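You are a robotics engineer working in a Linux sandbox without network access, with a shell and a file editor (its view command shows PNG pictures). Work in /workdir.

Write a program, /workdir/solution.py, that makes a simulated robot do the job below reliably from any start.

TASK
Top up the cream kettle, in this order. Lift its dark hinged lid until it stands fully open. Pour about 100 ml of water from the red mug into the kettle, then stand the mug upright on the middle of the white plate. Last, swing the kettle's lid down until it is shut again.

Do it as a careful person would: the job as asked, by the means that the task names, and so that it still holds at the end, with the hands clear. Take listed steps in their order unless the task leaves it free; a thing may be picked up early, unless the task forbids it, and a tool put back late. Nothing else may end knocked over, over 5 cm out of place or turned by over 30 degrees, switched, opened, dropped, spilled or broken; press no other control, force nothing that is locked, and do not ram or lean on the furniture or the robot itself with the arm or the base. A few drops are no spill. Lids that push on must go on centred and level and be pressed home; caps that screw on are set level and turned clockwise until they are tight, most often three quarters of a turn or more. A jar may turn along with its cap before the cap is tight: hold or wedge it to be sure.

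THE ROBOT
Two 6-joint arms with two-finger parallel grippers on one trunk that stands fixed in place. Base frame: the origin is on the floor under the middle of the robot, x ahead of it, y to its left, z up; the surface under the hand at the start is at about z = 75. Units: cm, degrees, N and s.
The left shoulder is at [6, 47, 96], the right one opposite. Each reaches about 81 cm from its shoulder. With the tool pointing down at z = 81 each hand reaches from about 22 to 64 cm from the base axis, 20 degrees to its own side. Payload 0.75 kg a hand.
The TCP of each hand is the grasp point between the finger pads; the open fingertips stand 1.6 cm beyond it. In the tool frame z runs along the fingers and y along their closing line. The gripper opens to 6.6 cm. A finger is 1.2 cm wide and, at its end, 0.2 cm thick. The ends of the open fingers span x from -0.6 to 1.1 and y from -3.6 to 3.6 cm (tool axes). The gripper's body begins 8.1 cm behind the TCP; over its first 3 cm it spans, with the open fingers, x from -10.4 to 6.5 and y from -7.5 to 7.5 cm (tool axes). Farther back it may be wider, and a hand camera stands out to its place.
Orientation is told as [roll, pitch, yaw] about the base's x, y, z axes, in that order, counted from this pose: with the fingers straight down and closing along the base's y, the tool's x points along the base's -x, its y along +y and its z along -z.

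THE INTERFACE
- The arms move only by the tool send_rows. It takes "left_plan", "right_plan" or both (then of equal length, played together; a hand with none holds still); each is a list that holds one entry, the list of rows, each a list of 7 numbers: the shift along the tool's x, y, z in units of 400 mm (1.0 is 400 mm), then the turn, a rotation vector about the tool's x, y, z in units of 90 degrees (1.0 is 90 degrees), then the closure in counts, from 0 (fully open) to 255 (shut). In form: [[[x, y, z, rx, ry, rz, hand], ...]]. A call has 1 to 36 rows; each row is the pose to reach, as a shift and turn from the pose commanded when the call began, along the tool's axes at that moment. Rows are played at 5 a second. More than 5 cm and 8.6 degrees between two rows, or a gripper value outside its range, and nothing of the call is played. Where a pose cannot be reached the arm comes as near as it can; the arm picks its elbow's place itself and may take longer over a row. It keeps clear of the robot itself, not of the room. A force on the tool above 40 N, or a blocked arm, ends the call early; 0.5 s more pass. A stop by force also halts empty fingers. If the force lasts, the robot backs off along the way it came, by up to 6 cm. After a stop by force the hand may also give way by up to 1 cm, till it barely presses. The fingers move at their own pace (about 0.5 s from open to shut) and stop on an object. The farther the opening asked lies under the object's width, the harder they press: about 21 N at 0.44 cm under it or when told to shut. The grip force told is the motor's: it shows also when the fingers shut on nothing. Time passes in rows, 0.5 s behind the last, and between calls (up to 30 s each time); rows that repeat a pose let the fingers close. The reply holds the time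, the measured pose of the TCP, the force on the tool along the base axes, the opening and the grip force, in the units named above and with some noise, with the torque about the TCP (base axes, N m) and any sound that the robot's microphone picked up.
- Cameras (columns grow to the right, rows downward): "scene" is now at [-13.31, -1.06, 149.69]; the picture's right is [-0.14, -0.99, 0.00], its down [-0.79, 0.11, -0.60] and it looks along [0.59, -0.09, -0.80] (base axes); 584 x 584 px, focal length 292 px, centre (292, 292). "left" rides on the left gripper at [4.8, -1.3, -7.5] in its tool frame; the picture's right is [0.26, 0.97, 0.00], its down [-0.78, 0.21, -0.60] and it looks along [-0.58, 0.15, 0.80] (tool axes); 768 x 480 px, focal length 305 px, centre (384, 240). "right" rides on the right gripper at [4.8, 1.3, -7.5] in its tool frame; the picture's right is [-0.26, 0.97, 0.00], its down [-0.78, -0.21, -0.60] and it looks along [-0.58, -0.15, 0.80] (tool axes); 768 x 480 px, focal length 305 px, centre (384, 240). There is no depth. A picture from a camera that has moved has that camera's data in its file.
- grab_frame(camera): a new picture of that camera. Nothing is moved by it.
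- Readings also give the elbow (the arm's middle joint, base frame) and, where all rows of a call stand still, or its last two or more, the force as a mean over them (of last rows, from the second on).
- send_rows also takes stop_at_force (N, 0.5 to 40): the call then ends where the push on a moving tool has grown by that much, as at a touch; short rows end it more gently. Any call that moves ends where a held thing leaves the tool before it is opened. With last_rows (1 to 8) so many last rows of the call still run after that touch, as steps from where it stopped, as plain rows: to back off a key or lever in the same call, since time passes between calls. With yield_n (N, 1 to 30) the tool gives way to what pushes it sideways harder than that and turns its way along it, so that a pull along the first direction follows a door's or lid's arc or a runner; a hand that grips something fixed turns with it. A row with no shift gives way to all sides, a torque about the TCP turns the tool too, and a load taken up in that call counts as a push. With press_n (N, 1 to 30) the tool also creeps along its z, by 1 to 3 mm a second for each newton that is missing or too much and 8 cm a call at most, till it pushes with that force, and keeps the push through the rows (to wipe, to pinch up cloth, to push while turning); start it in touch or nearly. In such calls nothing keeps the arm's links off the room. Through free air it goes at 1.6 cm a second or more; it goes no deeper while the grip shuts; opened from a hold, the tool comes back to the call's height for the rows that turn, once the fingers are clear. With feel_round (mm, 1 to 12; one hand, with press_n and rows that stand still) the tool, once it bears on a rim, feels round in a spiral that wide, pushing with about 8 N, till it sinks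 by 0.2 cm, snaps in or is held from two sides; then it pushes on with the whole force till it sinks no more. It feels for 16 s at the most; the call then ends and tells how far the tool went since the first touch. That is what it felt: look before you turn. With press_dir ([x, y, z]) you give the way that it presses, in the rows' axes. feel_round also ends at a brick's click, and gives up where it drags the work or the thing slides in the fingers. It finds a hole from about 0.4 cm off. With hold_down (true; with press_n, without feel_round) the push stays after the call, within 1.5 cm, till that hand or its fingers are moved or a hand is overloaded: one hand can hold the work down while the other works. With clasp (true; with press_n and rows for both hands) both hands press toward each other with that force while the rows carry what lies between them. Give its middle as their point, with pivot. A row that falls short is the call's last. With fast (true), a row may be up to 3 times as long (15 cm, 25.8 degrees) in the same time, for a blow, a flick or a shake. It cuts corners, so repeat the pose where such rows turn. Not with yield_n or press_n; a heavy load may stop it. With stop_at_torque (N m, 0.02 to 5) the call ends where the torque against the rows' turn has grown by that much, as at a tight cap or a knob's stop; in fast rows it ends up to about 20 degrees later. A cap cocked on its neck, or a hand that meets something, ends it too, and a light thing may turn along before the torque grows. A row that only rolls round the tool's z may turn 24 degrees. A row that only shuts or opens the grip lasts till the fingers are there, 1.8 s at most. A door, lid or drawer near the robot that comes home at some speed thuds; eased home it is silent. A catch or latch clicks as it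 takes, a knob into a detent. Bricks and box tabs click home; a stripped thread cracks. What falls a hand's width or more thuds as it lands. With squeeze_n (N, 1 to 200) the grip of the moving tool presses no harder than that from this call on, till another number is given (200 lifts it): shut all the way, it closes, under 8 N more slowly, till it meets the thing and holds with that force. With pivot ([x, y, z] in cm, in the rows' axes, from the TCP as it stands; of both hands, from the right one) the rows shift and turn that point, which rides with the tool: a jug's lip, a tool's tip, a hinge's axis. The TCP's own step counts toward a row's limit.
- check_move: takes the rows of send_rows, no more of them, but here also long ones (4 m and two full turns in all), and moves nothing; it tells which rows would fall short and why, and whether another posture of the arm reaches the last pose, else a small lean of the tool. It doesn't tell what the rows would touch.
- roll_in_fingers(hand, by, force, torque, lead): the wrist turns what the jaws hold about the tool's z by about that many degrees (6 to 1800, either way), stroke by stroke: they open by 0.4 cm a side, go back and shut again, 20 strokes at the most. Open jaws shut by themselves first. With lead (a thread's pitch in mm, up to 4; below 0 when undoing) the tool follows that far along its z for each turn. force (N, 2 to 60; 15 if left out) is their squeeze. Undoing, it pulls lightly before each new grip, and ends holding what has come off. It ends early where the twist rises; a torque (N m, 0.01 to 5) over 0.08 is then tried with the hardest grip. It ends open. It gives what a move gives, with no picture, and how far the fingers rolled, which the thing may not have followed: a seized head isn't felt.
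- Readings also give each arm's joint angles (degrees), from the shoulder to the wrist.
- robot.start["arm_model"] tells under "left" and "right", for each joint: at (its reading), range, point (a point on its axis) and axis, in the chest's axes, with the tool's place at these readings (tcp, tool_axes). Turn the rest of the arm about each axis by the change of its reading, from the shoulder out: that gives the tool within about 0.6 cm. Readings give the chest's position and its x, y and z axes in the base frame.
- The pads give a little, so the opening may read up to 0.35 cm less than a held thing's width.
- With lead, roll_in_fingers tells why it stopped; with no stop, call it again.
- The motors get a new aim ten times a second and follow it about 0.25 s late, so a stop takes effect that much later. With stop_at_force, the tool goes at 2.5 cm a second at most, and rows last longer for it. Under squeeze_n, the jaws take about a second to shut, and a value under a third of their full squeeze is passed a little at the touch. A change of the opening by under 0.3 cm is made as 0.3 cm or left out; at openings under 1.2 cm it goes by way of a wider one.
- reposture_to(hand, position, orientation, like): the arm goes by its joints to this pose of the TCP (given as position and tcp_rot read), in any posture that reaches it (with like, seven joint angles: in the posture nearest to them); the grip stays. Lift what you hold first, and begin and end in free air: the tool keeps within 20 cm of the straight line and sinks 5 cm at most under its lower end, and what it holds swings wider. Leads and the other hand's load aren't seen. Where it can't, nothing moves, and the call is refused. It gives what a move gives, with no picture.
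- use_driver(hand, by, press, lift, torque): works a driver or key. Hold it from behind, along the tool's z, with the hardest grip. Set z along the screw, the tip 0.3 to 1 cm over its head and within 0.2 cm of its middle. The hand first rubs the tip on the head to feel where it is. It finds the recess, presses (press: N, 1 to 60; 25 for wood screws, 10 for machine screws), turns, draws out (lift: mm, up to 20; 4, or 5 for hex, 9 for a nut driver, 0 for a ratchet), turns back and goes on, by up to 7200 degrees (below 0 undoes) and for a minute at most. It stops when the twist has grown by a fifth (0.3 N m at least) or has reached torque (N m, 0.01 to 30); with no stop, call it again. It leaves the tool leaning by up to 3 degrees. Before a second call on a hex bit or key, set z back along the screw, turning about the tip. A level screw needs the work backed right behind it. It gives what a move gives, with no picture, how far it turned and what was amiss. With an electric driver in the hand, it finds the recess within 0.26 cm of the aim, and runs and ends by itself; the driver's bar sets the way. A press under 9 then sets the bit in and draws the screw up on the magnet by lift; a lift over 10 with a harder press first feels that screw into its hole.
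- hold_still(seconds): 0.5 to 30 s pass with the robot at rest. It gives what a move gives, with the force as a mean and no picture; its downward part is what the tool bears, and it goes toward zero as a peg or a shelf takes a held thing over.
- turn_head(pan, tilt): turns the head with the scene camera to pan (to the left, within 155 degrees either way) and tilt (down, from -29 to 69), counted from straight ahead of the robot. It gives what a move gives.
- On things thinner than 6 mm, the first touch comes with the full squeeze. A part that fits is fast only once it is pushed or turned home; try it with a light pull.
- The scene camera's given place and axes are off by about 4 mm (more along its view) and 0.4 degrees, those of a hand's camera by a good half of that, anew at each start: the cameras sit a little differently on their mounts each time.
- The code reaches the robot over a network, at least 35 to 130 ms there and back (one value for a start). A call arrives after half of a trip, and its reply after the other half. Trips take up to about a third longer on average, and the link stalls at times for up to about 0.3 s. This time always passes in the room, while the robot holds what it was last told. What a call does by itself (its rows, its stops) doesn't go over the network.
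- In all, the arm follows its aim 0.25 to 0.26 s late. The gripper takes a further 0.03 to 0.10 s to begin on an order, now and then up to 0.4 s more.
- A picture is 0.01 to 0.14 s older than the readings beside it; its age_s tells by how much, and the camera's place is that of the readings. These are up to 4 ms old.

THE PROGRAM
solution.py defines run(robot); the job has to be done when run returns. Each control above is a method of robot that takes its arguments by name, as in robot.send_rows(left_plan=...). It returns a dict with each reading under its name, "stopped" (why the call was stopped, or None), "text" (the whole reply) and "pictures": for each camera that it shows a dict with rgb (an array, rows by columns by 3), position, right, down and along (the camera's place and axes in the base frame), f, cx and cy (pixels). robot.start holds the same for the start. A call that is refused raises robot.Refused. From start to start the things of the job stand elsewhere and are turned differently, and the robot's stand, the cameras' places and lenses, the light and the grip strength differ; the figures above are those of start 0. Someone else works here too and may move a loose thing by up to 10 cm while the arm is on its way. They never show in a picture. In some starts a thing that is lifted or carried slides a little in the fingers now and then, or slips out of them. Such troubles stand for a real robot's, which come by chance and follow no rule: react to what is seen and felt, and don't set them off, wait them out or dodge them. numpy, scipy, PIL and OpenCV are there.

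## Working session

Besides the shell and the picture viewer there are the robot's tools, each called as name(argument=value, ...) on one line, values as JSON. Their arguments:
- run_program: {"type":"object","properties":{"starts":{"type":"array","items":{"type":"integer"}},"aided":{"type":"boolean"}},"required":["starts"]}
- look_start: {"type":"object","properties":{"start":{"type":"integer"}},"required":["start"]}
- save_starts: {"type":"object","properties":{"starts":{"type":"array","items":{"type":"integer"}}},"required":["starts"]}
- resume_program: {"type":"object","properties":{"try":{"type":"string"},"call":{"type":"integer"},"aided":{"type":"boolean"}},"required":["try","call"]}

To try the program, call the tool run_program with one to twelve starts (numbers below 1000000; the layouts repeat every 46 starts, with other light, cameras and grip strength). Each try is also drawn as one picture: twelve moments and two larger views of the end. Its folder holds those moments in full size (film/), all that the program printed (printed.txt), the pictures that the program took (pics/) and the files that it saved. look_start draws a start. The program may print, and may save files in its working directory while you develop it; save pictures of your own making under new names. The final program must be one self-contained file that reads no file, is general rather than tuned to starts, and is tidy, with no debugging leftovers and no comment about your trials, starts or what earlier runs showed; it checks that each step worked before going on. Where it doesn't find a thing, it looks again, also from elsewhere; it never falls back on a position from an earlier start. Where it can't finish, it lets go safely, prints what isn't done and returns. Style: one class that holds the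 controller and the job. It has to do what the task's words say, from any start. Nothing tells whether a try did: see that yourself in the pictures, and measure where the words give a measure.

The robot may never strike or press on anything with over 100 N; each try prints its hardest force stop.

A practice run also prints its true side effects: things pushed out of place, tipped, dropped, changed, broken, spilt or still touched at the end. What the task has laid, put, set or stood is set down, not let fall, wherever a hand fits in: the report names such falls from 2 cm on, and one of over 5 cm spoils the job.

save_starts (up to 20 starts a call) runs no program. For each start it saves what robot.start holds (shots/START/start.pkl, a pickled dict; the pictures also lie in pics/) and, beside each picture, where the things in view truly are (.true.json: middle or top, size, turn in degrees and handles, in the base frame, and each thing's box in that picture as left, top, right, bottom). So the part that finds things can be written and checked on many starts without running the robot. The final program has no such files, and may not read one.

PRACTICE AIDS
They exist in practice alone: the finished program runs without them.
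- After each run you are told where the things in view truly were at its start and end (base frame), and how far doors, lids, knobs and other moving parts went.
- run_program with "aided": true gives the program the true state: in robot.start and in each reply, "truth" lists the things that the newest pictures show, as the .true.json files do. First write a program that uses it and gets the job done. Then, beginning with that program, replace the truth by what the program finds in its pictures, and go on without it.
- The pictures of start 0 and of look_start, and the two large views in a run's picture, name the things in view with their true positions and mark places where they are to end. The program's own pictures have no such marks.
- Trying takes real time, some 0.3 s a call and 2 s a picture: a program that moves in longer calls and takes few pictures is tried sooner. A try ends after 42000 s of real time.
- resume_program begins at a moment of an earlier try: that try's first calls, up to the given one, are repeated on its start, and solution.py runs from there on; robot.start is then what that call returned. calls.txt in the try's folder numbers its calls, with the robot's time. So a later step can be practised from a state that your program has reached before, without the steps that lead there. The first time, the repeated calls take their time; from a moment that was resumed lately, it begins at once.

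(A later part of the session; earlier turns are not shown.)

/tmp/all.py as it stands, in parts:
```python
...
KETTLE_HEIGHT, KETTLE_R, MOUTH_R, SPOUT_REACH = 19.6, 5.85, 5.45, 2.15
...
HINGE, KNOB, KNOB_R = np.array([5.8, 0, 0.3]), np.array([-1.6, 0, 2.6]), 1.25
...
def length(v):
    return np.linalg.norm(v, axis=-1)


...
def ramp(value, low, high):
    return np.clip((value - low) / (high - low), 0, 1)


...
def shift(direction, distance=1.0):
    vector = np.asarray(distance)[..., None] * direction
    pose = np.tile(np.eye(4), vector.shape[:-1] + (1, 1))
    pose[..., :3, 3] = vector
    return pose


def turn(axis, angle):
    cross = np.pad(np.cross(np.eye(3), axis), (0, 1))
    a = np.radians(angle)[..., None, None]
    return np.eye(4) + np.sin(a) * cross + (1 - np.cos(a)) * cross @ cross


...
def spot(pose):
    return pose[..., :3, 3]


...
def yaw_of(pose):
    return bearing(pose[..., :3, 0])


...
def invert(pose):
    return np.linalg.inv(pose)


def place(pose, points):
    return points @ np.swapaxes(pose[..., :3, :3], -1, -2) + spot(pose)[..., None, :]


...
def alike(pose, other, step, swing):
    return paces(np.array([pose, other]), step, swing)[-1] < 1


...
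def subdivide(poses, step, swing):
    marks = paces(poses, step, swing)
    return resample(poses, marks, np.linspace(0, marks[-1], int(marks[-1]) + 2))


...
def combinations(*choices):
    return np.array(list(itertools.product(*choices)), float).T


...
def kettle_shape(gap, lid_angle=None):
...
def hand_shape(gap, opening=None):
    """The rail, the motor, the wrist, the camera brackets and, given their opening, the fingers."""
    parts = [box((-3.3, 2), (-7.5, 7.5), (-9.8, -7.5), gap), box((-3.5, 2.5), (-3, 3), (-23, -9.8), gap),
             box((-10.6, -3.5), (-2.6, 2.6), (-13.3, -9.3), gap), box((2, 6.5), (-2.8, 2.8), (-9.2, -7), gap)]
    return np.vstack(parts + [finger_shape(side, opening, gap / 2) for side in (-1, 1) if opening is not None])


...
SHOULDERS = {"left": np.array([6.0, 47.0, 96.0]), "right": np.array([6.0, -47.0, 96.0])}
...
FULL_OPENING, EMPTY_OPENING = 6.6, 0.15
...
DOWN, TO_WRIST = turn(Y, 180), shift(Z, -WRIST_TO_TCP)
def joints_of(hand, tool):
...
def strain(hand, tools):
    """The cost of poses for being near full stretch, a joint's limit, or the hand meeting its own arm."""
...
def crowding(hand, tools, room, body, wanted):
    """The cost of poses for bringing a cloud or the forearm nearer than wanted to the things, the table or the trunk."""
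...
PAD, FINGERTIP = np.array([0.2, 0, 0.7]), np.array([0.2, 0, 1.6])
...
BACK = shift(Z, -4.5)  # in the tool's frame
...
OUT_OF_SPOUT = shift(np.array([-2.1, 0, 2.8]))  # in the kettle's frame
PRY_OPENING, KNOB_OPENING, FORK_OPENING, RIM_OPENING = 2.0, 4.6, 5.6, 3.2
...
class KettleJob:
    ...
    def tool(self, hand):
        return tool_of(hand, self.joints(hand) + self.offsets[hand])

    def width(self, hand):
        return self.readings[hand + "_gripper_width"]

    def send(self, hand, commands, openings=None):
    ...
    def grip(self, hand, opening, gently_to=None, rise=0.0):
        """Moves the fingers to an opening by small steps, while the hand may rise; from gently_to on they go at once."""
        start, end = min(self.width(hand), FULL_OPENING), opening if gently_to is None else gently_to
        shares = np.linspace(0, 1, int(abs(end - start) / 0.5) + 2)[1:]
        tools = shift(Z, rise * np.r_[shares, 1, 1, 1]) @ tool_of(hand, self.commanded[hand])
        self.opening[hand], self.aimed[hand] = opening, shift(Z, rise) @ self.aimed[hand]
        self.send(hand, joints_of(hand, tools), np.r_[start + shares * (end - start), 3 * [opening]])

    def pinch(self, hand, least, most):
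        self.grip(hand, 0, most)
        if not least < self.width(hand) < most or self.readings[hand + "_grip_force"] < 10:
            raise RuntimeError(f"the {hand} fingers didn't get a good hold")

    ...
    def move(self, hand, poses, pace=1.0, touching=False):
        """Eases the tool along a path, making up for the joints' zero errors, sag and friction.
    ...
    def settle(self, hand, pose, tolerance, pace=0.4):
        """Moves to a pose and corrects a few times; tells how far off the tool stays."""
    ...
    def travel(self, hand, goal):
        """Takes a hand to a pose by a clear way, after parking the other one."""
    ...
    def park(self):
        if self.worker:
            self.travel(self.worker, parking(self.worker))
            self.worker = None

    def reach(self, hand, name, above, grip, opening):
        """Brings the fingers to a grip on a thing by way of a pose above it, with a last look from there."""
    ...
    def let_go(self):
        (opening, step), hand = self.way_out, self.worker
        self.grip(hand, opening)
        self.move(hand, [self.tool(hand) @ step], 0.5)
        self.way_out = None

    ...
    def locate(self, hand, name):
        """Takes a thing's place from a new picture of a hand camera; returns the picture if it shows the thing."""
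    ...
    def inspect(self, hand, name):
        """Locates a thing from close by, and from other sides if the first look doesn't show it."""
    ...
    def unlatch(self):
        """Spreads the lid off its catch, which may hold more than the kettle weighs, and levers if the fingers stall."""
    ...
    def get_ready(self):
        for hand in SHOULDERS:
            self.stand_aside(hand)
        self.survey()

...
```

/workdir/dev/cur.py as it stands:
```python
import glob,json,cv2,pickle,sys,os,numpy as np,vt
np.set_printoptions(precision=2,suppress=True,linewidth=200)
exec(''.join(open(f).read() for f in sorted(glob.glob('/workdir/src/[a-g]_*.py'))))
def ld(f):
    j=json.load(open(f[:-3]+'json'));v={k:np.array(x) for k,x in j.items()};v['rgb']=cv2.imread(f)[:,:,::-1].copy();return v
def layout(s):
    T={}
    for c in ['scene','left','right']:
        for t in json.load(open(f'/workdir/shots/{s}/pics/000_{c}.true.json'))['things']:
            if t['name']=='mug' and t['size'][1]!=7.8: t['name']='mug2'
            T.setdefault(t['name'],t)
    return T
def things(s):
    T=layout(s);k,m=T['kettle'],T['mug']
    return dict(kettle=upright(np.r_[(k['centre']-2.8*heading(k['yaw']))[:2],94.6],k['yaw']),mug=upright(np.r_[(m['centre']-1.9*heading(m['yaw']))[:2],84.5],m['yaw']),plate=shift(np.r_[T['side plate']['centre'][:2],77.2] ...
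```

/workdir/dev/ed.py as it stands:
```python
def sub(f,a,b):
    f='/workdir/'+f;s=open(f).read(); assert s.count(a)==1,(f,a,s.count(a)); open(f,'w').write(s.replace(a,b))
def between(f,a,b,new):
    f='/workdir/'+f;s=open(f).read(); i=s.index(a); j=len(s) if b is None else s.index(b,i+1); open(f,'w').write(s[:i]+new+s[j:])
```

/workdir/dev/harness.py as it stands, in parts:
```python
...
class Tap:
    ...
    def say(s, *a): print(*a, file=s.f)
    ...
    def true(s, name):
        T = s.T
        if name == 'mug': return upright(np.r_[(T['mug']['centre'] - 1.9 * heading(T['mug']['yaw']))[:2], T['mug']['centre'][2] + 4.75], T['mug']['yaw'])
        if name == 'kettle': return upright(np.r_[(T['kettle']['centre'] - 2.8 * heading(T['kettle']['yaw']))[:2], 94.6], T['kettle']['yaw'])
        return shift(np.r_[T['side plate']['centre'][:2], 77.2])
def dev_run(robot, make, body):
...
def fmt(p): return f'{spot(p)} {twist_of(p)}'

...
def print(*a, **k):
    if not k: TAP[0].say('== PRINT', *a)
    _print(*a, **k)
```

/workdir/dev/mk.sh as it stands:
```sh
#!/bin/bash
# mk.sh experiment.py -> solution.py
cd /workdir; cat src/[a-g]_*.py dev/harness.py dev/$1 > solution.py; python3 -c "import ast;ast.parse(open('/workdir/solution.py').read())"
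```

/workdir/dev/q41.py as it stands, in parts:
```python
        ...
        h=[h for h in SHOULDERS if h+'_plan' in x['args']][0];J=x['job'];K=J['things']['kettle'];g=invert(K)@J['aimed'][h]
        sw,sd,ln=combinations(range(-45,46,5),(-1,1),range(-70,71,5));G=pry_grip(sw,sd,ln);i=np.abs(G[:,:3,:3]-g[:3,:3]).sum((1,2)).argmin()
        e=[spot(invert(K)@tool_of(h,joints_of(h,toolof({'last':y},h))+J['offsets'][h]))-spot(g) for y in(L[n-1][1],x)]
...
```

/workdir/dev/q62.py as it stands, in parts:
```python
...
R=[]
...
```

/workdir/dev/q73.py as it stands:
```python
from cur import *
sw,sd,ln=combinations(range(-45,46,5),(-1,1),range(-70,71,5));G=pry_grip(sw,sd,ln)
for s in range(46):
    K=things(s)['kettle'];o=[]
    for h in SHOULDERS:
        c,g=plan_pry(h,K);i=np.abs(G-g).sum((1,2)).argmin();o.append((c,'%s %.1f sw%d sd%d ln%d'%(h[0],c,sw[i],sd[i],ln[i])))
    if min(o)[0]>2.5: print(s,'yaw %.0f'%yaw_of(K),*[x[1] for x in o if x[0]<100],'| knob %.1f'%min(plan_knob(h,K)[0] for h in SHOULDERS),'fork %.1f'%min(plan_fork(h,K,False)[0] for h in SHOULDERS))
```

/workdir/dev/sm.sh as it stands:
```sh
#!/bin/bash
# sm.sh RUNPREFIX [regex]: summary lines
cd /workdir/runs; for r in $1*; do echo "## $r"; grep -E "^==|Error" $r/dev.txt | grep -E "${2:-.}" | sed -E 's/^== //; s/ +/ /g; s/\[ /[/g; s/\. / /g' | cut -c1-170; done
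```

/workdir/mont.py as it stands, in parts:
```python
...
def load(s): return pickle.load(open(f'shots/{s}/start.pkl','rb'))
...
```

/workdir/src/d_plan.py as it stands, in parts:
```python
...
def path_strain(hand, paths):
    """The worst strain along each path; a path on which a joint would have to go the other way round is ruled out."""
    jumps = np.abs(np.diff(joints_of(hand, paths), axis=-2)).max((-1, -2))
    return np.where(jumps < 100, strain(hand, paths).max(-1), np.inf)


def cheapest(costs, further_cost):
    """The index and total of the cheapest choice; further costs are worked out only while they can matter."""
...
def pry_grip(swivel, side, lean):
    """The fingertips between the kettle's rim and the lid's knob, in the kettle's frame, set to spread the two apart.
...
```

```bash
cd /workdir/dev; cat > e81.py <<'E'
def gp(m,sw,ln,slope,dx,da,dz):
    return shift(np.array([dx,0,dz]))@shift(KNOB)@turn(Z,m*sw)@shift(np.array([-2.6,m*da,-1.6]))@turn(Y,180-slope)@turn(Z,90*m)@turn(Y,ln)@shift(np.array([-PAD[0],0,-.85]))
def draw(rng):
    while True:
        sw,slope,dx,da,dz,rise,roll=rng.uniform([12,20,-1.2,-.3,-.8,-.6,0],[40,42,0,1.0,.4,1,14])
        L=np.arange(40,86.);x=spot(gp(1,sw,L,slope,dx,da,dz)@TO_WRIST)[:,0]
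        if x.max()>.6: return [sw,L[np.argmax(x>.6)],slope,dx,da,dz,rise,roll]
N=45
def body(j, tap):
    j.get_ready();h='left';j.inspect(h,'kettle');rng=np.random.default_rng();R=[];m=None
    lid=lambda:tap.T['kettle lid']['now']
    try:
      for i in range(N):
        p=draw(rng);K=j.things['kettle'];rise,roll=p[6:]
        c={s:strain(h,K@np.array([OUT_OF_SPOUT@gp(s,*p[:6]),gp(s,*p[:6])])).max() for s in(1,-1)}
        if m is None or c[m]>1.5: m=min(c,key=c.get)
        if c[m]>4: continue
        g=gp(m,*p[:5],.4);j.opening[h]=FULL_OPENING;j.lid_angle=0.
        try:
            j.travel(h,K@OUT_OF_SPOUT@g);seen=j.locate(h,'kettle') is not None;K=j.things['kettle'];j.opening[h]=PRY_OPENING
            j.settle(h,K@shift(spot(OUT_OF_SPOUT),.6)@g,.3);j.move(h,[K@g],.4);j.move(h,[K@g],.4)
            g=gp(m,*p[:6]);j.move(h,[K@g],.4,touching=True);e0=spot(invert(K)@j.tool(h))-spot(g);K0=tap.true('kettle')
            rim=-MOUTH_R*X;at=lambda r,a:K@shift(rim)@shift(Z,r)@turn(Y,-a)@shift(-rim)@g
            s=np.r_[np.linspace(0,1,7)[1:],1,1,1];cmd=j.commanded[h]+joints_of(h,at(rise*s,roll*s))-joints_of(h,K@g)
            j.opening[h]=4.8;j.aimed[h]=at(rise,roll);j.send(h,cmd,2+2.8*s)
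            o=[(lid(),j.width(h),tap.T['kettle']['tilt'])];e1=spot(invert(K)@j.tool(h))-spot(g)
            for a in (5,10,15):
                if j.width(h)<3.95: j.move(h,[at(rise,roll+a)],.4,touching=True);o.append((lid(),j.width(h),tap.T['kettle']['tilt']))
            j.grip(h,2.0);j.move(h,[K@OUT_OF_SPOUT@g],.6);d=invert(K0)@tap.true('kettle')
            R.append(dict(p=p,m=m,seen=seen,e0=e0,e1=e1,o=o,lid=lid(),d=[*spot(d)[:2],yaw_of(d)]))
            if lid()>.3:
                j.opening[h]=0;t=K@shift(np.array([-3,-2.4*m,1.]))@turn(Z,60*m)@DOWN@turn(Z,90*m)@turn(Y,35)@shift(-FINGERTIP)
                j.move(h,[shift(Z,3.5)@t,t])
                for dd in (2,3,4,5):
                    if lid()>.3: j.move(h,[shift(Z,-dd)@t],.5,touching=True)
                j.move(h,[shift(Z,4)@t],.8,touching=True)
        except RuntimeError as e:
            tap.say('== ERR',e);j.grip(h,2.0);j.move(h,[shift(Z,5)@j.tool(h)])
    finally: pickle.dump(R,open('trials.pkl','wb'))
def run(robot): dev_run(robot, Dev, body)
E
./mk.sh e81.py
```

```text
(no output)
```

run_program(starts=[36,45], aided=true)

```text
start 36: the program ran to its end; ended at 188 s after 84 calls; force stops 0; side effects: kettle is still touched; picture: runs/059_start36/film.png
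truly, at the start (base frame, cm): kettle lid middle [53.2, 20.1, 94.9], turned to -0.0 degrees (shut 0.0, open 82.0); mug middle [30.4, -4.2, 79.7], turned 131.0 degrees; kettle middle [50.5, 21.0, 84.8], turned 162.0 degrees; side plate middle [32.1, -27.6, 76.1], turned 94.0 degrees
truly, at the end (base frame, cm): kettle lid middle [52.9, 19.8, 94.9], turned to -0.0 degrees (shut 0.0, open 82.0); mug middle [30.4, -4.2, 79.7], turned 131.0 degrees; kettle middle [50.4, 21.0, 84.8], turned 156.0 degrees; side plate middle [32.1, -27.6, 76.1], turned 94.0 degrees; mug middle [73.9, 16.3, 79.8], turned -20.0 degrees; salt drum lid middle [81.4, 30.5, 92.8], turned -65.0 degrees; lid middle [57.0, 42.0, 85.3], turned -80.0 degrees; salt drum middle [81.4, 30.5, 84.0], turned -65.0 degrees; choc spread jar middle [57.0, 42.0, 80.5], turned -80.0 degrees; chocolate-smeared mug middle [89.5, 10.8, 79.8], turned -39.0 degrees; steel mixing bowl middle [77.6, -8.5, 80.2], turned -90.0 degrees; checked tea towel middle [67.9, -15.7, 75.2], its own corners [[62.0, -34.5, 75.1], [61.9, -34.4, 75.3], [87.4, -18.5, 75.3], [87.5, -18.6, 75.1]], 51% lying open
truly, parts that move: kettle lid turns from 0 (shut) to 82 (open) degrees: -0 at the start, -0 to 2.9 on the way, -0 at the end; kettle switch turns from 0 (shut) to 14 (open) degrees: -0 at the start, -0 to -0 on the way, 0 at the end; kitchen scale tare button slides from 0 (shut) to 2 (open) mm: -0 at the start, -0 to -0 on the way, -0 at the end

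start 45: the program ran to its end; ended at 112 s after 39 calls; force stops 0; side effects: none; picture: runs/059_start45/film.png
truly, at the start (base frame, cm): kettle lid middle [52.9, 18.4, 94.9], turned to -0.0 degrees (shut 0.0, open 82.0); mug middle [29.9, -14.5, 79.7], turned 156.0 degrees; kettle middle [50.3, 19.5, 84.8], turned 158.0 degrees; side plate middle [30.8, -39.7, 76.1], turned 8.0 degrees; teaspoon middle [35.0, 65.0, 75.7], turned -90.0 degrees
truly, at the end (base frame, cm): kettle lid middle [53.2, 18.9, 94.9], turned to -0.0 degrees (shut 0.0, open 82.0); mug middle [29.9, -14.5, 79.7], turned 156.0 degrees; kettle middle [50.7, 20.1, 84.8], turned 154.0 degrees; side plate middle [30.8, -39.7, 76.1], turned 8.0 degrees; lid middle [57.0, 37.0, 85.3], turned -80.0 degrees; salt drum lid middle [81.5, 25.5, 92.8], turned -65.0 degrees; mug middle [73.9, 11.3, 79.8], turned -20.0 degrees; choc spread jar middle [57.0, 37.0, 80.5], turned -80.0 degrees; salt drum middle [81.5, 25.5, 84.0], turned -65.0 degrees; chocolate-smeared mug middle [89.5, 5.8, 79.8], turned -39.0 degrees; steel mixing bowl middle [77.6, -13.5, 80.2], turned -90.0 degrees
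truly, parts that move: kettle lid turns from 0 (shut) to 82 (open) degrees: -0 at the start, -0 to -0 on the way, -0 at the end; dial turns from 0 (shut) to 355 (open) degrees: 0 at the start, 0 to 0 on the way, 0 at the end; kettle switch turns from 0 (shut) to 14 (open) degrees: -0 at the start, -0 to -0 on the way, 0 at the end
```

```bash
cd /workdir/dev; python3 - <<'E'
from cur import *
for s in (3,10,36,45):
    T=layout(s);K=things(s)['kettle']
    print(s,[ (k,place(invert(K),np.array([t['centre']]))[0].round(1)) for k,t in T.items() if 'switch' in k], [(k,t['centre']) for k,t in T.items() if 'centre' in t and length(np.array(t['centre'][:2])-spot(K)[:2])<30 and 'kettle' not in k])
for f in glob.glob('/workdir/shots/*/pics/*.true.json'):
    for t in json.load(open(f))['things']:
        if 'switch' in t['name']:
            K=things(int(f.split('/')[3]))['kettle'];print(t,place(invert(K),np.array([t['centre']])));sys.exit()
E
python3 - <<'E'
import cv2,numpy as np
o=[]
for s in (36,10,3):
    im=cv2.imread(f'/workdir/shots/{s}/pics/000_left.png');o.append(cv2.resize(im[0:300,100:600],None,fx=.9,fy=.9))
cv2.imwrite('/workdir/dev/o.png',np.hstack(o))
E
```

```text
3 [] []
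10 [] []
36 [] []
45 [] []
{'name': 'kettle switch', 'centre': [23.1, 30.0, 77.2], 'handles': [[23.0, 29.5, 77.6]], 'moves': 'turns', 'axis': [0.94, -0.35, 0.0], 'pivot': [24.5, 33.7, 77.2], 'now': -0.0, 'shut_open': [0.0, 14.0], 'box': [217, 359, 233, 373]} [[  5.14  -9.66 -17.4 ]]
```

View /workdir/dev/o.png

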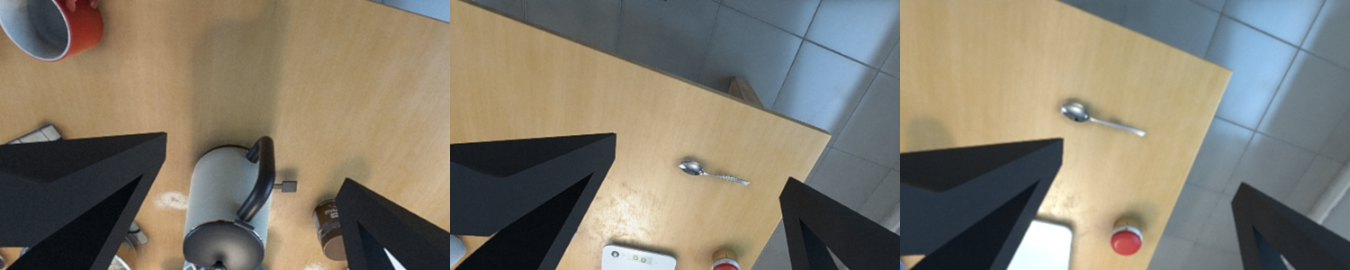

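```bash
cd /workdir/dev; python3 - <<'E'
s=open('e81.py').read()
s=s.replace("N=45\n","""N=45
HG=shift(np.array([12.4,0,-8.5]))@turn(Y,-125)@shift(-PAD)
def turn_k(j,tap,goal):
    h='left';loc=j.locate;j.locate=lambda h,n:None;j.confirm=lambda n:None
    j.reach(h,'kettle',HG@BACK,HG,5.5);j.locate=loc;j.pinch(h,1.2,3.2)
    j.move(h,subdivide(np.array([j.things['kettle'],goal]),1,3)[1:]@HG,.4,touching=True)
    j.things['kettle']=goal;j.let_go();j.inspect(h,'kettle');tap.say('== TURNED',fmt(invert(goal)@j.things['kettle']))
""")
s=s.replace("    try:\n      for i in range(N):\n","    home=j.things['kettle']@shift(X,2.5)@turn(Z,12);turn_k(j,tap,j.things['kettle']@turn(Z,45))\n    try:\n      for i in range(N):\n        if not alike(home,j.things['kettle'],2.5,12): turn_k(j,tap,home)\n")
s=s.replace("    finally: pickle.dump(R,open('trials.pkl','wb'))\n","    finally: pickle.dump(R,open('trials.pkl','wb'))\n    j.park()\n").replace("m=None","m=1")
open('e81.py','w').write(s)
E
./mk.sh e81.py
```

```text
(no output)
```

run_program(starts=[36,45], aided=true)

```text
start 36: the program ran to its end; ended at 1454 s after 679 calls; force stops 0; side effects: none; picture: runs/060_start36/film.png
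truly, at the start (base frame, cm): kettle lid middle [53.2, 20.1, 94.9], turned to -0.0 degrees (shut 0.0, open 82.0); mug middle [30.4, -4.2, 79.7], turned 131.0 degrees; kettle middle [50.5, 21.0, 84.8], turned 162.0 degrees; side plate middle [32.1, -27.6, 76.1], turned 94.0 degrees
truly, at the end (base frame, cm): kettle lid middle [51.0, 21.0, 94.9], turned to -0.0 degrees (shut 0.0, open 82.0); mug middle [30.4, -4.2, 79.7], turned 131.0 degrees; kettle middle [48.3, 21.6, 84.8], turned 168.0 degrees; side plate middle [32.1, -27.6, 76.1], turned 94.0 degrees; lid middle [57.0, 42.0, 85.3], turned -80.0 degrees; teaspoon middle [35.0, 70.0, 75.7], turned -90.0 degrees; choc spread jar middle [57.0, 42.0, 80.5], turned -80.0 degrees
truly, parts that move: kettle lid turns from 0 (shut) to 82 (open) degrees: -0 at the start, -0 to 15.8 on the way, -0 at the end; kettle switch turns from 0 (shut) to 14 (open) degrees: -0 at the start, -0 to -0 on the way, 0 at the end; kitchen scale tare button slides from 0 (shut) to 2 (open) mm: -0 at the start, -0 to -0 on the way, -0 at the end

start 45: the program ran to its end; ended at 2621 s after 1052 calls; force stops 0; side effects: none; picture: runs/060_start45/film.png
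truly, at the start (base frame, cm): kettle lid middle [52.9, 18.4, 94.9], turned to -0.0 degrees (shut 0.0, open 82.0); mug middle [29.9, -14.5, 79.7], turned 156.0 degrees; kettle middle [50.3, 19.5, 84.8], turned 158.0 degrees; side plate middle [30.8, -39.7, 76.1], turned 8.0 degrees; teaspoon middle [35.0, 65.0, 75.7], turned -90.0 degrees
truly, at the end (base frame, cm): kettle lid middle [51.4, 18.9, 94.9], turned to -0.0 degrees (shut 0.0, open 82.0); mug middle [29.9, -14.5, 79.7], turned 156.0 degrees; kettle middle [49.0, 20.2, 84.8], turned 152.0 degrees; side plate middle [30.8, -39.7, 76.1], turned 8.0 degrees; teaspoon middle [35.0, 65.0, 75.7], turned -90.0 degrees; lid middle [57.0, 37.0, 85.3], turned -80.0 degrees
truly, parts that move: kettle lid turns from 0 (shut) to 82 (open) degrees: -0 at the start, -0 to 15.1 on the way, -0 at the end; dial turns from 0 (shut) to 355 (open) degrees: 0 at the start, 0 to 0 on the way, 0 at the end; kettle switch turns from 0 (shut) to 14 (open) degrees: -0 at the start, -0 to -0 on the way, 0 at the end; kitchen scale tare button slides from 0 (shut) to 2 (open) mm: -0 at the start, -0 to -0 on the way, -0 at the end
```

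```bash
cd /workdir/dev; ls ../runs/060_start36 | tr '\n' ' '; ./sm.sh 060 "TURNED|ERR|Error" | cut -c1-110 | head -50; cat > q84.py <<'E'
import pickle,glob,sys,numpy as np
np.set_printoptions(precision=1,suppress=True,linewidth=220)
R=[dict(r,s=f.split('/')[-2][9:]) for p in sys.argv[1:] for f in sorted(glob.glob(f'/workdir/runs/{p}*/trials.pkl')) for r in pickle.load(open(f,'rb'))]
P=np.array([r['p'] for r in R]);ok=np.array([r['lid']>1.5 for r in R]);print(len(R),ok.mean(),{s:np.mean([r['lid']>1.5 for r in R if r['s']==s]).round(2) for s in {r['s'] for r in R}})
for i,n in enumerate('sw ln slope dx da dz rise roll'.split()):
    o=np.argsort(P[:,i]);print(n,*['%.1f:%.2f'%(P[c,i].mean(),ok[c].mean()) for c in np.array_split(o,5)])
E
python3 q84.py 060
```

```text
calls.txt dev.txt film film.png log.pkl pics printed.txt rgb00.pkl rgb01.pkl rgb02.pkl solution.py trials.pkl ## 060_start36
TURNED [0.53 1.93 0.09] [0 0 -0.02]
TURNED [0.82 1.47 0.18] [0 0 0.08]
TURNED [0.4 1.37 0.22] [0 0 -7.55]
TURNED [0.25 1.1 0.18] [0 0 0.16]
TURNED [0.47 1.13 0.17] [0 0 0.22]
TURNED [0.04 0.51 0.15] [0 0 0.15]
## 060_start45
TURNED [0.42 1.68 -0.07] [0 0 0.32]
TURNED [0.32 0.61 0.04] [0 0 0.07]
TURNED [0.49 -0.6 0.03] [0 0 0.23]
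TURNED [0.88 -1.16 0.05] [0 0 0.01]
TURNED [0.11 -3.43 -0.05] [0 0 -0.39]
TURNED [0.26 -3.45 -0.08] [0 0 -0.08]
TURNED [0.45 -3.51 -0.06] [0 0 -0.29]
TURNED [0.83 -3.65 -0.07] [0 0 -0.24]
TURNED [0.83 -3.09 -0.06] [0 0 -0.18]
TURNED [0.8 -3.21 -0.08] [0 0 -0.3]
TURNED [0.68 -3.37 -0.06] [0 0 7.51]
TURNED [0.79 -3.37 -0.06] [0 0 8.46]
TURNED [0.57 -3.46 -0.06] [0 0 -0.32]
TURNED [0.8 -3.7 -0.08] [0 0 -0.32]
TURNED [0.84 -3.56 -0.06] [0 0 -0.27]
TURNED [0.93 -3.01 -0.06] [0 0 -0.17]
TURNED [0.65 -3.07 -0.09] [0 0 0.18]
TURNED [0.62 -2.94 -0.05] [0 0 -0.3]
TURNED [0.96 -2.95 -0.08] [0 0 -0.14]
TURNED [0.95 -1.75 -0 ] [0 0 -0.14]
TURNED [-0.04 -0.04 0.02] [0 0 0.12]
TURNED [0.11 0.51 0.04] [0 0 0.11]
90 0.43333333333333335 {'45': np.float64(0.38), '36': np.float64(0.49)}
sw 19.0:0.78 23.3:0.50 27.8:0.28 32.2:0.44 37.2:0.17
ln 52.4:0.28 59.4:0.39 66.7:0.50 74.1:0.33 81.2:0.67
slope 22.2:0.67 26.1:0.56 29.5:0.78 35.3:0.17 39.2:0.00
dx -1.0:0.39 -0.7:0.50 -0.5:0.39 -0.3:0.28 -0.1:0.61
da -0.2:0.39 0.1:0.39 0.3:0.56 0.6:0.56 0.9:0.28
dz -0.7:0.56 -0.4:0.39 -0.2:0.56 0.0:0.44 0.2:0.22
rise -0.4:0.39 0.0:0.44 0.3:0.33 0.6:0.44 0.8:0.56
roll 2.0:0.50 5.5:0.50 8.3:0.56 10.2:0.39 12.9:0.22
```

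```bash
cd /workdir/dev; cat >> q84.py <<'E'
for r in sorted(R,key=lambda r:r['p'][0]):
    if r['p'][2]<33: print(r['s'],r['m'],'%.0f %.0f %.0f | %.1f %.1f %.1f | %.1f %.0f'%tuple(r['p']),'' if r['seen'] else 'X','z%.1f'%(r['e0'][2]+r['p'][5]),*['%.0f/%.1f/%d'%o for o in r['o']],'' if r['lid']>1.5 else 'FAIL')
E
python3 q84.py 060 | tail -n +10; grep -h -A1 "body>locate" ../runs/060_start*/dev.txt | grep -oE "\[[^]]*\] share" | awk '{print $(NF-1)}' | tr -d ']' | tr '\n' ' '
```

```text
45 1 17 81 26 | -0.1 0.0 -0.6 | 0.3 10  z0.4 13/4.4/2 
45 1 18 82 31 | -0.1 -0.1 -0.0 | 1.0 8  z0.6 15/4.6/1 
45 1 18 82 26 | -0.2 0.9 -0.1 | 0.3 7  z0.9 11/4.7/0 
36 1 18 79 26 | -0.1 0.2 -0.8 | 0.8 13  z0.3 16/4.5/1 
45 1 19 83 24 | -0.7 1.0 -0.1 | -0.4 9  z0.7 8/4.7/0 
45 1 19 83 22 | -0.9 0.5 -0.8 | 0.8 14  z0.9 3/4.7/0 
45 1 19 81 24 | -0.6 0.7 0.2 | -0.2 1  z0.5 -0/4.7/0 FAIL
45 1 19 78 22 | -0.5 0.5 -0.2 | 0.9 9  z0.6 8/4.7/0 
45 1 20 79 27 | -0.5 0.5 -0.4 | -0.1 10  z0.8 12/4.6/0 
36 1 20 81 27 | -0.7 0.9 0.1 | 0.6 6  z0.9 7/4.7/0 
36 1 20 79 27 | -0.6 0.2 -0.2 | 0.6 4  z0.5 6/4.8/0 
36 1 20 79 24 | -0.8 0.5 -0.2 | 0.5 5  z0.5 5/4.8/0 
45 1 20 78 28 | -0.5 0.0 -0.5 | 0.4 8  z0.5 11/4.7/0 
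36 1 21 77 28 | -0.2 0.6 -0.5 | -0.3 7  z0.5 10/4.6/0 
36 1 21 81 32 | -1.0 0.1 0.0 | -0.3 3  z0.6 -0/4.8/0 FAIL
45 1 21 78 33 | -0.3 0.8 -0.0 | -0.4 3  z1.1 -0/4.7/0 FAIL
45 1 22 78 22 | -1.0 1.0 0.1 | 0.3 7  z0.6 0/4.8/0 FAIL
36 1 22 73 24 | -0.7 0.1 0.0 | 0.3 4  z0.4 5/4.8/0 
36 1 22 76 29 | -0.9 0.1 0.1 | 0.7 2  z0.4 7/4.8/0 
45 1 23 70 24 | -0.2 0.2 -0.4 | 1.0 0  z0.6 7/4.7/0 
45 1 24 67 21 | -0.6 -0.2 -0.4 | 0.1 6  z0.0 3/4.7/0 
45 1 24 70 25 | -0.5 0.7 0.2 | -0.3 8  z0.3 -0/4.8/0 FAIL
45 1 25 67 21 | -0.9 0.1 -0.4 | 0.7 9  z0.1 4/4.8/0 
45 1 25 70 30 | -0.7 -0.1 -0.6 | 0.9 11  z0.2 3/4.8/0 
45 1 26 68 28 | -0.5 0.2 -0.7 | 0.1 8  z0.1 12/4.6/1 
36 1 26 68 28 | -0.5 0.5 -0.0 | -0.2 4  z0.5 11/4.7/0 
36 1 26 67 26 | -0.5 0.6 0.3 | 0.7 13  z0.5 -0/4.8/0 FAIL
36 1 27 65 28 | -0.2 0.7 -0.3 | -0.3 7  z0.6 11/4.5/0 
36 1 27 62 23 | -0.6 -0.2 0.3 | -0.6 11  z0.4 -0/4.8/0 FAIL
45 1 28 64 27 | -0.3 0.6 -0.3 | -0.2 3  z0.3 10/4.5/0 
45 1 28 60 21 | -0.8 -0.2 0.2 | 0.8 8  z0.1 -0/4.8/0 FAIL
36 1 28 59 23 | -0.2 0.2 0.2 | 0.9 1  z0.4 5/4.8/1 
36 1 28 64 27 | -0.3 0.8 0.3 | 0.4 9  z0.4 -0/4.8/0 FAIL
36 1 28 63 32 | -0.0 -0.3 -0.6 | -0.6 10  z0.7 4/4.5/0 
45 1 28 64 26 | -1.0 -0.1 -0.5 | 0.9 12  z0.1 -0/4.8/0 FAIL
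36 1 30 62 28 | -0.9 -0.1 -0.3 | 0.2 1  z0.2 3/4.7/0 
36 1 31 62 33 | -0.4 -0.2 -0.7 | 0.4 11  z0.6 -0/4.7/0 FAIL
45 1 31 55 21 | -0.6 0.2 -0.8 | 0.3 3  z0.0 2/4.8/0 FAIL
36 1 31 61 28 | -0.6 0.2 -0.0 | -0.1 2  z0.3 3/4.7/0 
45 1 31 54 22 | -0.1 0.4 0.1 | -0.3 7  z0.2 7/4.7/0 
45 1 31 57 23 | -0.6 0.5 -0.3 | -0.3 10  z0.1 3/4.7/0 
36 1 32 62 27 | -1.1 0.7 0.2 | 0.7 8  z0.3 3/4.8/0 
45 1 33 54 24 | -0.5 -0.2 -0.4 | -0.3 13  z0.1 3/4.8/0 FAIL
36 1 33 57 28 | -0.7 -0.1 0.1 | 0.7 1  z0.5 5/4.7/0 
36 1 33 56 29 | -0.2 0.2 -0.6 | 0.5 8  z0.4 3/4.8/0 
36 1 34 53 27 | -0.1 0.5 -0.2 | 0.3 9  z0.4 12/4.8/0 
45 1 34 58 32 | -1.0 -0.2 -0.4 | 0.7 11  z0.0 -0/4.7/0 FAIL
36 1 35 54 29 | -0.1 0.4 -0.3 | -0.4 11  z0.5 2/4.9/0 FAIL
36 1 35 58 30 | -0.8 0.8 0.2 | 0.9 6  z0.3 3/4.8/0 
45 1 36 49 27 | -0.2 -0.2 -0.1 | 0.2 11  z0.4 3/4.7/0 FAIL
45 1 36 50 22 | -0.8 0.3 -0.7 | 0.7 8  z-0.0 3/4.8/0 
36 1 37 52 24 | -1.0 0.8 0.0 | 0.5 12  z0.4 3/4.8/0 
36 1 37 43 20 | -0.1 0.1 -0.2 | 0.1 14  z0.4 5/4.7/0 FAIL
36 1 38 54 32 | -0.7 0.5 -0.3 | 0.0 10  z0.2 -0/4.7/0 FAIL
36 1 38 50 27 | -0.4 0.7 0.4 | 0.3 13  z0.4 -0/4.8/0 FAIL
45 1 39 48 26 | -0.7 -0.2 -0.1 | -0.2 4  z0.2 2/4.8/0 FAIL
2.7 -1.3 2.7 -1.3 2.5 3.2  2.3 -0.7 2.5 2.5 2.3 2.9 3.1 2.3 2.6 3.1 -1.5 2.5  2.4 2.3 -1.2 2.5 -1.4 3.2 -0.7 -0.6 2.3 3.2 -1.7  -1.1 -1.2 2.7   -0.2 2.3 -0.9 3.1 -1.3 2.9  -1.2 2.5 2.2 -0.5 2.8 2.9 -0.3 2.3 0.5 -1. 3.5 -1.7 -0.2 -1.4 0.5 -0.4 3.1 1.2 0.1  3.6 -0.8 0.1 3.4 -1.9 -1.9 0.3 1.9 -1.4 2.2 3.7 3.7 -0.3 0.6 0.3 -0.9 -0.6 0.2 2.7 2.8 2.6 0.2 -0.6 -0.6 2.7  
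```

```bash
cd /workdir/dev; cat > _e.py <<'E'
from ed import *
between('src/d_plan.py','def pry_grip','def plan_press','''def pry_grip(swivel, side, lean):
    """The fingertips between the kettle's rim and the lid's knob, in the kettle's frame, set to spread the two apart.

    Fingers that lean far over lie across the rim, so they have to reach farther in and spread more level.
    """
    lying = ramp(np.abs(lean), 30, 55)
    return (shift(KNOB) @ turn(Z, swivel) @ shift(X, -2.6 - 0.2 * lying) @ shift(Z, 0.3 * ramp(lean, 45, 80) - 1.6)
            @ turn(Y, 142 + 11 * lying) @ turn(Z, 90 * side) @ turn(Y, lean) @ shift(X, -PAD[0]) @ shift(Z, 0.4 * lying - 0.85))


def plan_pry(hand, kettle):
    """The cost of prying the lid off its catch, and the best grip for it."""
    swivel, side, lean = combinations(range(-32, 33, 4), (-1, 1), range(-45, 81, 5))
    grips = pry_grip(swivel, side, lean)
    costs = path_strain(hand, kettle @ np.stack([OUT_OF_SPOUT @ grips, grips], 1)) + (swivel / 13) ** 2 + (lean / 45) ** 2
    room, body = cKDTree(place(kettle, kettle_shape(0.7)[0])), hand_shape(2.0)
    index, cost = cheapest(costs, lambda i: crowding(hand, kettle @ grips[i], room, body, 2.5))
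    return cost, grips[index]


''')
E
python3 _e.py; sed -i 's/range(-45,46,5),(-1,1),range(-70,71,5)/range(-32,33,4),(-1,1),range(-45,81,5)/' q73.py q41.py; sed -i 's/>2.5:/>1.0:/' q73.py; python3 q73.py; python3 - <<'E'
from cur import *
room=cKDTree(kettle_shape(.3)[0])
for a in ((0,1,60),(0,1,80),(20,1,70),(20,1,80),(32,1,80),(0,1,-45),(0,1,0)): print(a,room.query(place(pry_grip(*a),hand_shape(.5)))[0].min().round(1))
E
```

```text
2 yaw 112 l 3.2 sw-8 sd-1 ln75 r 2.3 sw0 sd-1 ln65 | knob 0.3 fork inf
3 yaw 146 l 11.3 sw32 sd1 ln80 r 3.0 sw-4 sd-1 ln70 | knob 0.4 fork inf
7 yaw 109 l 1.9 sw-8 sd-1 ln55 | knob 0.2 fork inf
9 yaw 108 l 1.5 sw-4 sd-1 ln50 r 6.7 sw16 sd-1 ln80 | knob 0.1 fork inf
10 yaw -173 l 4.8 sw16 sd1 ln80 | knob 0.9 fork inf
18 yaw 115 l 4.9 sw-16 sd-1 ln80 r 1.6 sw0 sd-1 ln55 | knob 0.6 fork inf
29 yaw -158 l 1.1 sw4 sd1 ln45 | knob 0.1 fork inf
34 yaw 175 l 3.3 sw8 sd1 ln75 | knob 0.1 fork inf
36 yaw 162 l 4.8 sw16 sd1 ln80 | knob 0.5 fork inf
37 yaw 154 l 5.7 sw-20 sd-1 ln80 | knob 0.8 fork inf
41 yaw -50 l 1.0 sw-4 sd-1 ln25 | knob 3.7 fork 7.7
42 yaw -163 l 1.1 sw4 sd1 ln45 | knob 0.1 fork inf
45 yaw 158 l 5.7 sw20 sd1 ln80 | knob 0.6 fork inf
(0, 1, 60) 4.4
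(0, 1, 80) 2.7
(20, 1, 70) 3.0
(20, 1, 80) 2.2
(32, 1, 80) 1.9
(0, 1, -45) 5.1
(0, 1, 0) 6.5
```

```bash
cd /workdir/dev; cat > e82.py <<'E'
N=24
def body(j, tap):
    j.get_ready();h=min(SHOULDERS,key=lambda h:plan_pry(h,j.things['kettle'])[0]);j.inspect(h,'kettle');rng=np.random.default_rng();R=[]
    lid=lambda:tap.T['kettle lid']['now'];j.confirm=lambda n:None
    sw,sd,ln=combinations(range(-32,33,4),(-1,1),range(-45,81,5));G=pry_grip(sw,sd,ln)
    i0=np.abs(G-plan_pry(h,j.things['kettle'])[1]).sum((1,2)).argmin();m=sd[i0]
    grip=j.grip;st={}
    def g(h,op,*a,**k):
        if op==PRY_OPENING and j.way_out is None: st['K']=j.things['kettle'];j.things['kettle']=j.things['kettle']@shift(st['e'])
        elif op==PRY_OPENING: st['o'].append((lid(),j.width(h),tap.T['kettle']['tilt']))
        else: st['e0']=spot(invert(j.things['kettle'])@j.tool(h))-spot(G[st['i']])
        grip(h,op,*a,**k)
        if op>4: st['o'].append((lid(),j.width(h),tap.T['kettle']['tilt']))
    j.grip=g
    try:
      for n in range(N):
        K=j.things['kettle'];c=path_strain(h,K@np.stack([OUT_OF_SPOUT@G,G],1))
        ok=np.nonzero((c<1)&(sd==m)&(sw*m>=0)&(sw*m<=sw[i0]*m+8)&(np.abs(ln-ln[i0])<=10))[0]
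        if not len(ok): break
        i=rng.choice(ok);st.update(i=i,e=rng.uniform(-1,1,3)*[.35,.35,.25],o=[],e0=np.zeros(3));j.prepare=lambda *a:(h,G[i]);j.lid_angle=0.;K0=tap.true('kettle');msg=''
        try: j.unlatch()
        except RuntimeError as e:
            msg=str(e)
            if j.way_out: j.let_go()
        j.things['kettle']=K=st.get('K',K);d=invert(K0)@tap.true('kettle')
        R.append(dict(p=[sw[i]*m,ln[i]],e=st['e'],e0=st['e0'],o=st['o'],lid=lid(),d=[*spot(d)[:2],yaw_of(d)],msg=msg))
        if lid()>.3:
            j.opening[h]=0;t=K@shift(np.array([-3,-2.4*m,1.]))@turn(Z,60*m)@DOWN@turn(Z,90*m)@turn(Y,35)@shift(-FINGERTIP)
            j.move(h,[shift(Z,3.5)@t,t])
            for dd in (2,3,4,5):
                if lid()>.3: j.move(h,[shift(Z,-dd)@t],.5,touching=True)
            j.move(h,[shift(Z,4)@t],.8,touching=True)
    finally: pickle.dump(R,open('trials.pkl','wb'))
    j.park()
def run(robot): dev_run(robot, Dev, body)
E
cat > q85.py <<'E'
import pickle,glob,sys,numpy as np
np.set_printoptions(precision=1,suppress=True,linewidth=220)
for p in sys.argv[1:]:
  for f in sorted(glob.glob(f'/workdir/runs/{p}*/trials.pkl')):
    R=pickle.load(open(f,'rb'));print(f.split('/')[-2],sum(r['lid']>1.5 for r in R),'/',len(R),'d',np.mean([r['d'] for r in R],0),'e0',np.mean([r['e0'] for r in R],0),*['%d,%d:%.0f'%(*r['p'],r['o'][-1][0] if r['o'] else -1) for r in sorted(R,key=lambda r:r['p'])])
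    for r in R:
        if r['lid']<1.5 or r['msg']: print('   ',r['p'][0],r['p'][1],r['e'],r['e0'],*['%.0f/%.1f/%d'%o for o in r['o']],r['lid'],r['msg'][:40])
E
./mk.sh e82.py
```

```text
(no output)
```

run_program(starts=[102,3,45,42], aided=true)

```text
start 102: the program ran to its end; ended at 136 s after 55 calls; force stops 0; side effects: none; picture: runs/061_start102/film.png
truly, at the start (base frame, cm): kettle lid middle [61.9, 18.9, 94.9], turned to -0.0 degrees (shut 0.0, open 82.0); mug middle [37.5, -3.7, 79.7], turned -166.0 degrees; kettle middle [59.1, 18.6, 84.8], turned -173.0 degrees; side plate middle [33.9, -23.0, 76.1], turned -89.0 degrees
truly, at the end (base frame, cm): kettle lid middle [61.9, 19.0, 95.2], turned to 2.9 degrees (shut 0.0, open 82.0); mug middle [37.5, -3.7, 79.7], turned -166.0 degrees; kettle middle [59.1, 18.8, 84.8], turned -174.0 degrees; side plate middle [33.9, -23.0, 76.1], turned -89.0 degrees; kettle switch middle [55.7, 28.1, 77.2], turned to 0.0 degrees (shut 0.0, open 14.0); mug middle [78.9, 21.3, 79.8], turned -20.0 degrees; lid middle [62.0, 47.0, 85.3], turned -80.0 degrees; salt drum middle [86.4, 35.5, 84.0], turned -65.0 degrees; choc spread jar middle [62.0, 47.0, 80.5], turned -80.0 degrees; chocolate-smeared mug middle [94.5, 15.8, 79.8], turned -39.0 degrees; steel mixing bowl middle [82.6, -3.5, 80.2], turned -90.0 degrees; checked tea towel middle [72.9, -10.7, 75.2], its own corners [[67.0, -29.5, 75.1], [66.9, -29.4, 75.3], [92.4, -13.5, 75.3], [92.5, -13.6, 75.1]], 51% lying open
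truly, parts that move: kettle lid turns from 0 (shut) to 82 (open) degrees: -0 at the start, -0 to 8.3 on the way, 2.9 at the end; kettle switch turns from 0 (shut) to 14 (open) degrees: -0 at the start, -0 to -0 on the way, 0 at the end
~~~~~~~^^^^^^^^^^^^^^^^
  File "solution.py", line 942, in send
    raise RuntimeError(f"the {hand} arm was stopped: {stopped or 'out of reach'}")
RuntimeError: the left arm was stopped: out of reach

start 3: the program ran to its end; ended at 171 s after 58 calls; force stops 0; side effects: none; picture: runs/061_start3/film.png
truly, at the start (base frame, cm): kettle lid middle [52.4, 11.2, 94.9], turned to -0.0 degrees (shut 0.0, open 82.0); mug middle [32.0, -16.0, 79.7], turned 93.0 degrees; kettle middle [50.1, 12.8, 84.8], turned 146.0 degrees; side plate middle [30.0, -34.0, 76.1], turned 94.0 degrees; teaspoon middle [35.0, 60.0, 75.7], turned -90.0 degrees
truly, at the end (base frame, cm): kettle lid middle [52.7, 11.3, 95.2], turned to 2.9 degrees (shut 0.0, open 82.0); mug middle [32.0, -16.0, 79.7], turned 93.0 degrees; kettle middle [50.3, 12.7, 84.8], turned 151.0 degrees; side plate middle [30.0, -34.0, 76.1], turned 94.0 degrees; mug middle [73.9, 6.3, 79.8], turned -20.0 degrees; kettle switch middle [52.8, 22.3, 77.2], turned to 0.0 degrees (shut 0.0, open 14.0); lid middle [57.0, 32.0, 85.3], turned -80.0 degrees; salt drum lid middle [81.4, 20.5, 92.8], turned -65.0 degrees; choc spread jar middle [57.0, 32.0, 80.5], turned -80.0 degrees; salt drum middle [81.4, 20.5, 84.0], turned -65.0 degrees; chocolate-smeared mug middle [89.5, 0.8, 79.8], turned -39.0 degrees; steel mixing bowl middle [77.6, -18.5, 80.2], turned -90.0 degrees; teaspoon middle [35.0, 60.0, 75.7], turned -90.0 degrees; checked tea towel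 middle [67.9, -25.7, 75.2], its own corners [[62.0, -44.5, 75.1], [61.9, -44.4, 75.3], [87.4, -28.5, 75.3], [87.5, -28.6, 75.1]], 51% lying open; dial middle [55.0, 69.5, 79.8], turned to 0.0 degrees (shut 0.0, open 355.0)
truly, parts that move: kettle lid turns from 0 (shut) to 82 (open) degrees: -0 at the start, -0 to 13.6 on the way, 2.9 at the end; dial turns from 0 (shut) to 355 (open) degrees: 0 at the start, 0 to 0 on the way, 0 at the end; kettle switch turns from 0 (shut) to 14 (open) degrees: -0 at the start, -0 to -0 on the way, 0 at the end
~~~~~~^^^^^^^^^^^^^^^^
  File "solution.py", line 942, in send
    raise RuntimeError(f"the {hand} arm was stopped: {stopped or 'out of reach'}")
RuntimeError: the right arm was stopped: out of reach

start 45: the program ran to its end; ended at 654 s after 358 calls; force stops 0; side effects: none; picture: runs/061_start45/film.png
truly, at the start (base frame, cm): kettle lid middle [52.9, 18.4, 94.9], turned to -0.0 degrees (shut 0.0, open 82.0); mug middle [29.9, -14.5, 79.7], turned 156.0 degrees; kettle middle [50.3, 19.5, 84.8], turned 158.0 degrees; side plate middle [30.8, -39.7, 76.1], turned 8.0 degrees; teaspoon middle [35.0, 65.0, 75.7], turned -90.0 degrees
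truly, at the end (base frame, cm): kettle lid middle [52.6, 20.4, 94.9], turned to -0.0 degrees (shut 0.0, open 82.0); mug middle [29.9, -14.5, 79.7], turned 156.0 degrees; kettle middle [50.0, 21.3, 84.8], turned 161.0 degrees; side plate middle [30.8, -39.7, 76.1], turned 8.0 degrees; teaspoon middle [35.0, 65.0, 75.7], turned -90.0 degrees; lid middle [57.0, 37.0, 85.3], turned -80.0 degrees
truly, parts that move: kettle lid turns from 0 (shut) to 82 (open) degrees: -0 at the start, -0 to 8.1 on the way, -0 at the end; dial turns from 0 (shut) to 355 (open) degrees: 0 at the start, 0 to 0 on the way, 0 at the end; kettle switch turns from 0 (shut) to 14 (open) degrees: -0 at the start, -0 to -0 on the way, 0 at the end

start 42: the program ran to its end; ended at 106 s after 40 calls; force stops 0; side effects: none; picture: runs/061_start42/film.png
truly, at the start (base frame, cm): kettle lid middle [50.5, 15.7, 94.9], turned to -0.0 degrees (shut 0.0, open 82.0); mug middle [32.7, -8.6, 79.7], turned -109.0 degrees; kettle middle [47.8, 15.0, 84.8], turned -163.0 degrees; side plate middle [36.0, -36.9, 76.1], turned -178.0 degrees; teaspoon middle [35.0, 65.0, 75.7], turned -90.0 degrees
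truly, at the end (base frame, cm): kettle lid middle [50.5, 15.9, 95.2], turned to 2.8 degrees (shut 0.0, open 82.0); mug middle [32.7, -8.6, 79.7], turned -109.0 degrees; kettle middle [47.8, 15.2, 84.8], turned -164.0 degrees; side plate middle [36.0, -36.9, 76.1], turned -178.0 degrees; lid middle [57.0, 37.0, 85.3], turned -80.0 degrees; kettle switch middle [42.8, 23.8, 77.2], turned to 0.0 degrees (shut 0.0, open 14.0); choc spread jar middle [57.0, 37.0, 80.5], turned -80.0 degrees; mug middle [73.9, 11.3, 79.8], turned -20.0 degrees; salt drum lid middle [81.5, 25.5, 92.8], turned -65.0 degrees; salt drum middle [81.5, 25.5, 84.0], turned -65.0 degrees; chocolate-smeared mug middle [89.5, 5.8, 79.8], turned -39.0 degrees
truly, parts that move: kettle lid turns from 0 (shut) to 82 (open) degrees: -0 at the start, -0 to 5.4 on the way, 2.8 at the end; dial turns from 0 (shut) to 355 (open) degrees: 0 at the start, 0 to 0 on the way, 0 at the end; kettle switch turns from 0 (shut) to 14 (open) degrees: -0 at the start, -0 to -0 on the way, 0 at the end; kitchen scale tare button slides from 0 (shut) to 2 (open) mm: -0 at the start, -0 to -0 on the way, -0 at the end
~~~~~~~^^^^^^^^^^^^^^^^
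  File "solution.py", line 942, in send
    raise RuntimeError(f"the {hand} arm was stopped: {stopped or 'out of reach'}")
RuntimeError: the left arm was stopped: out of reach
```

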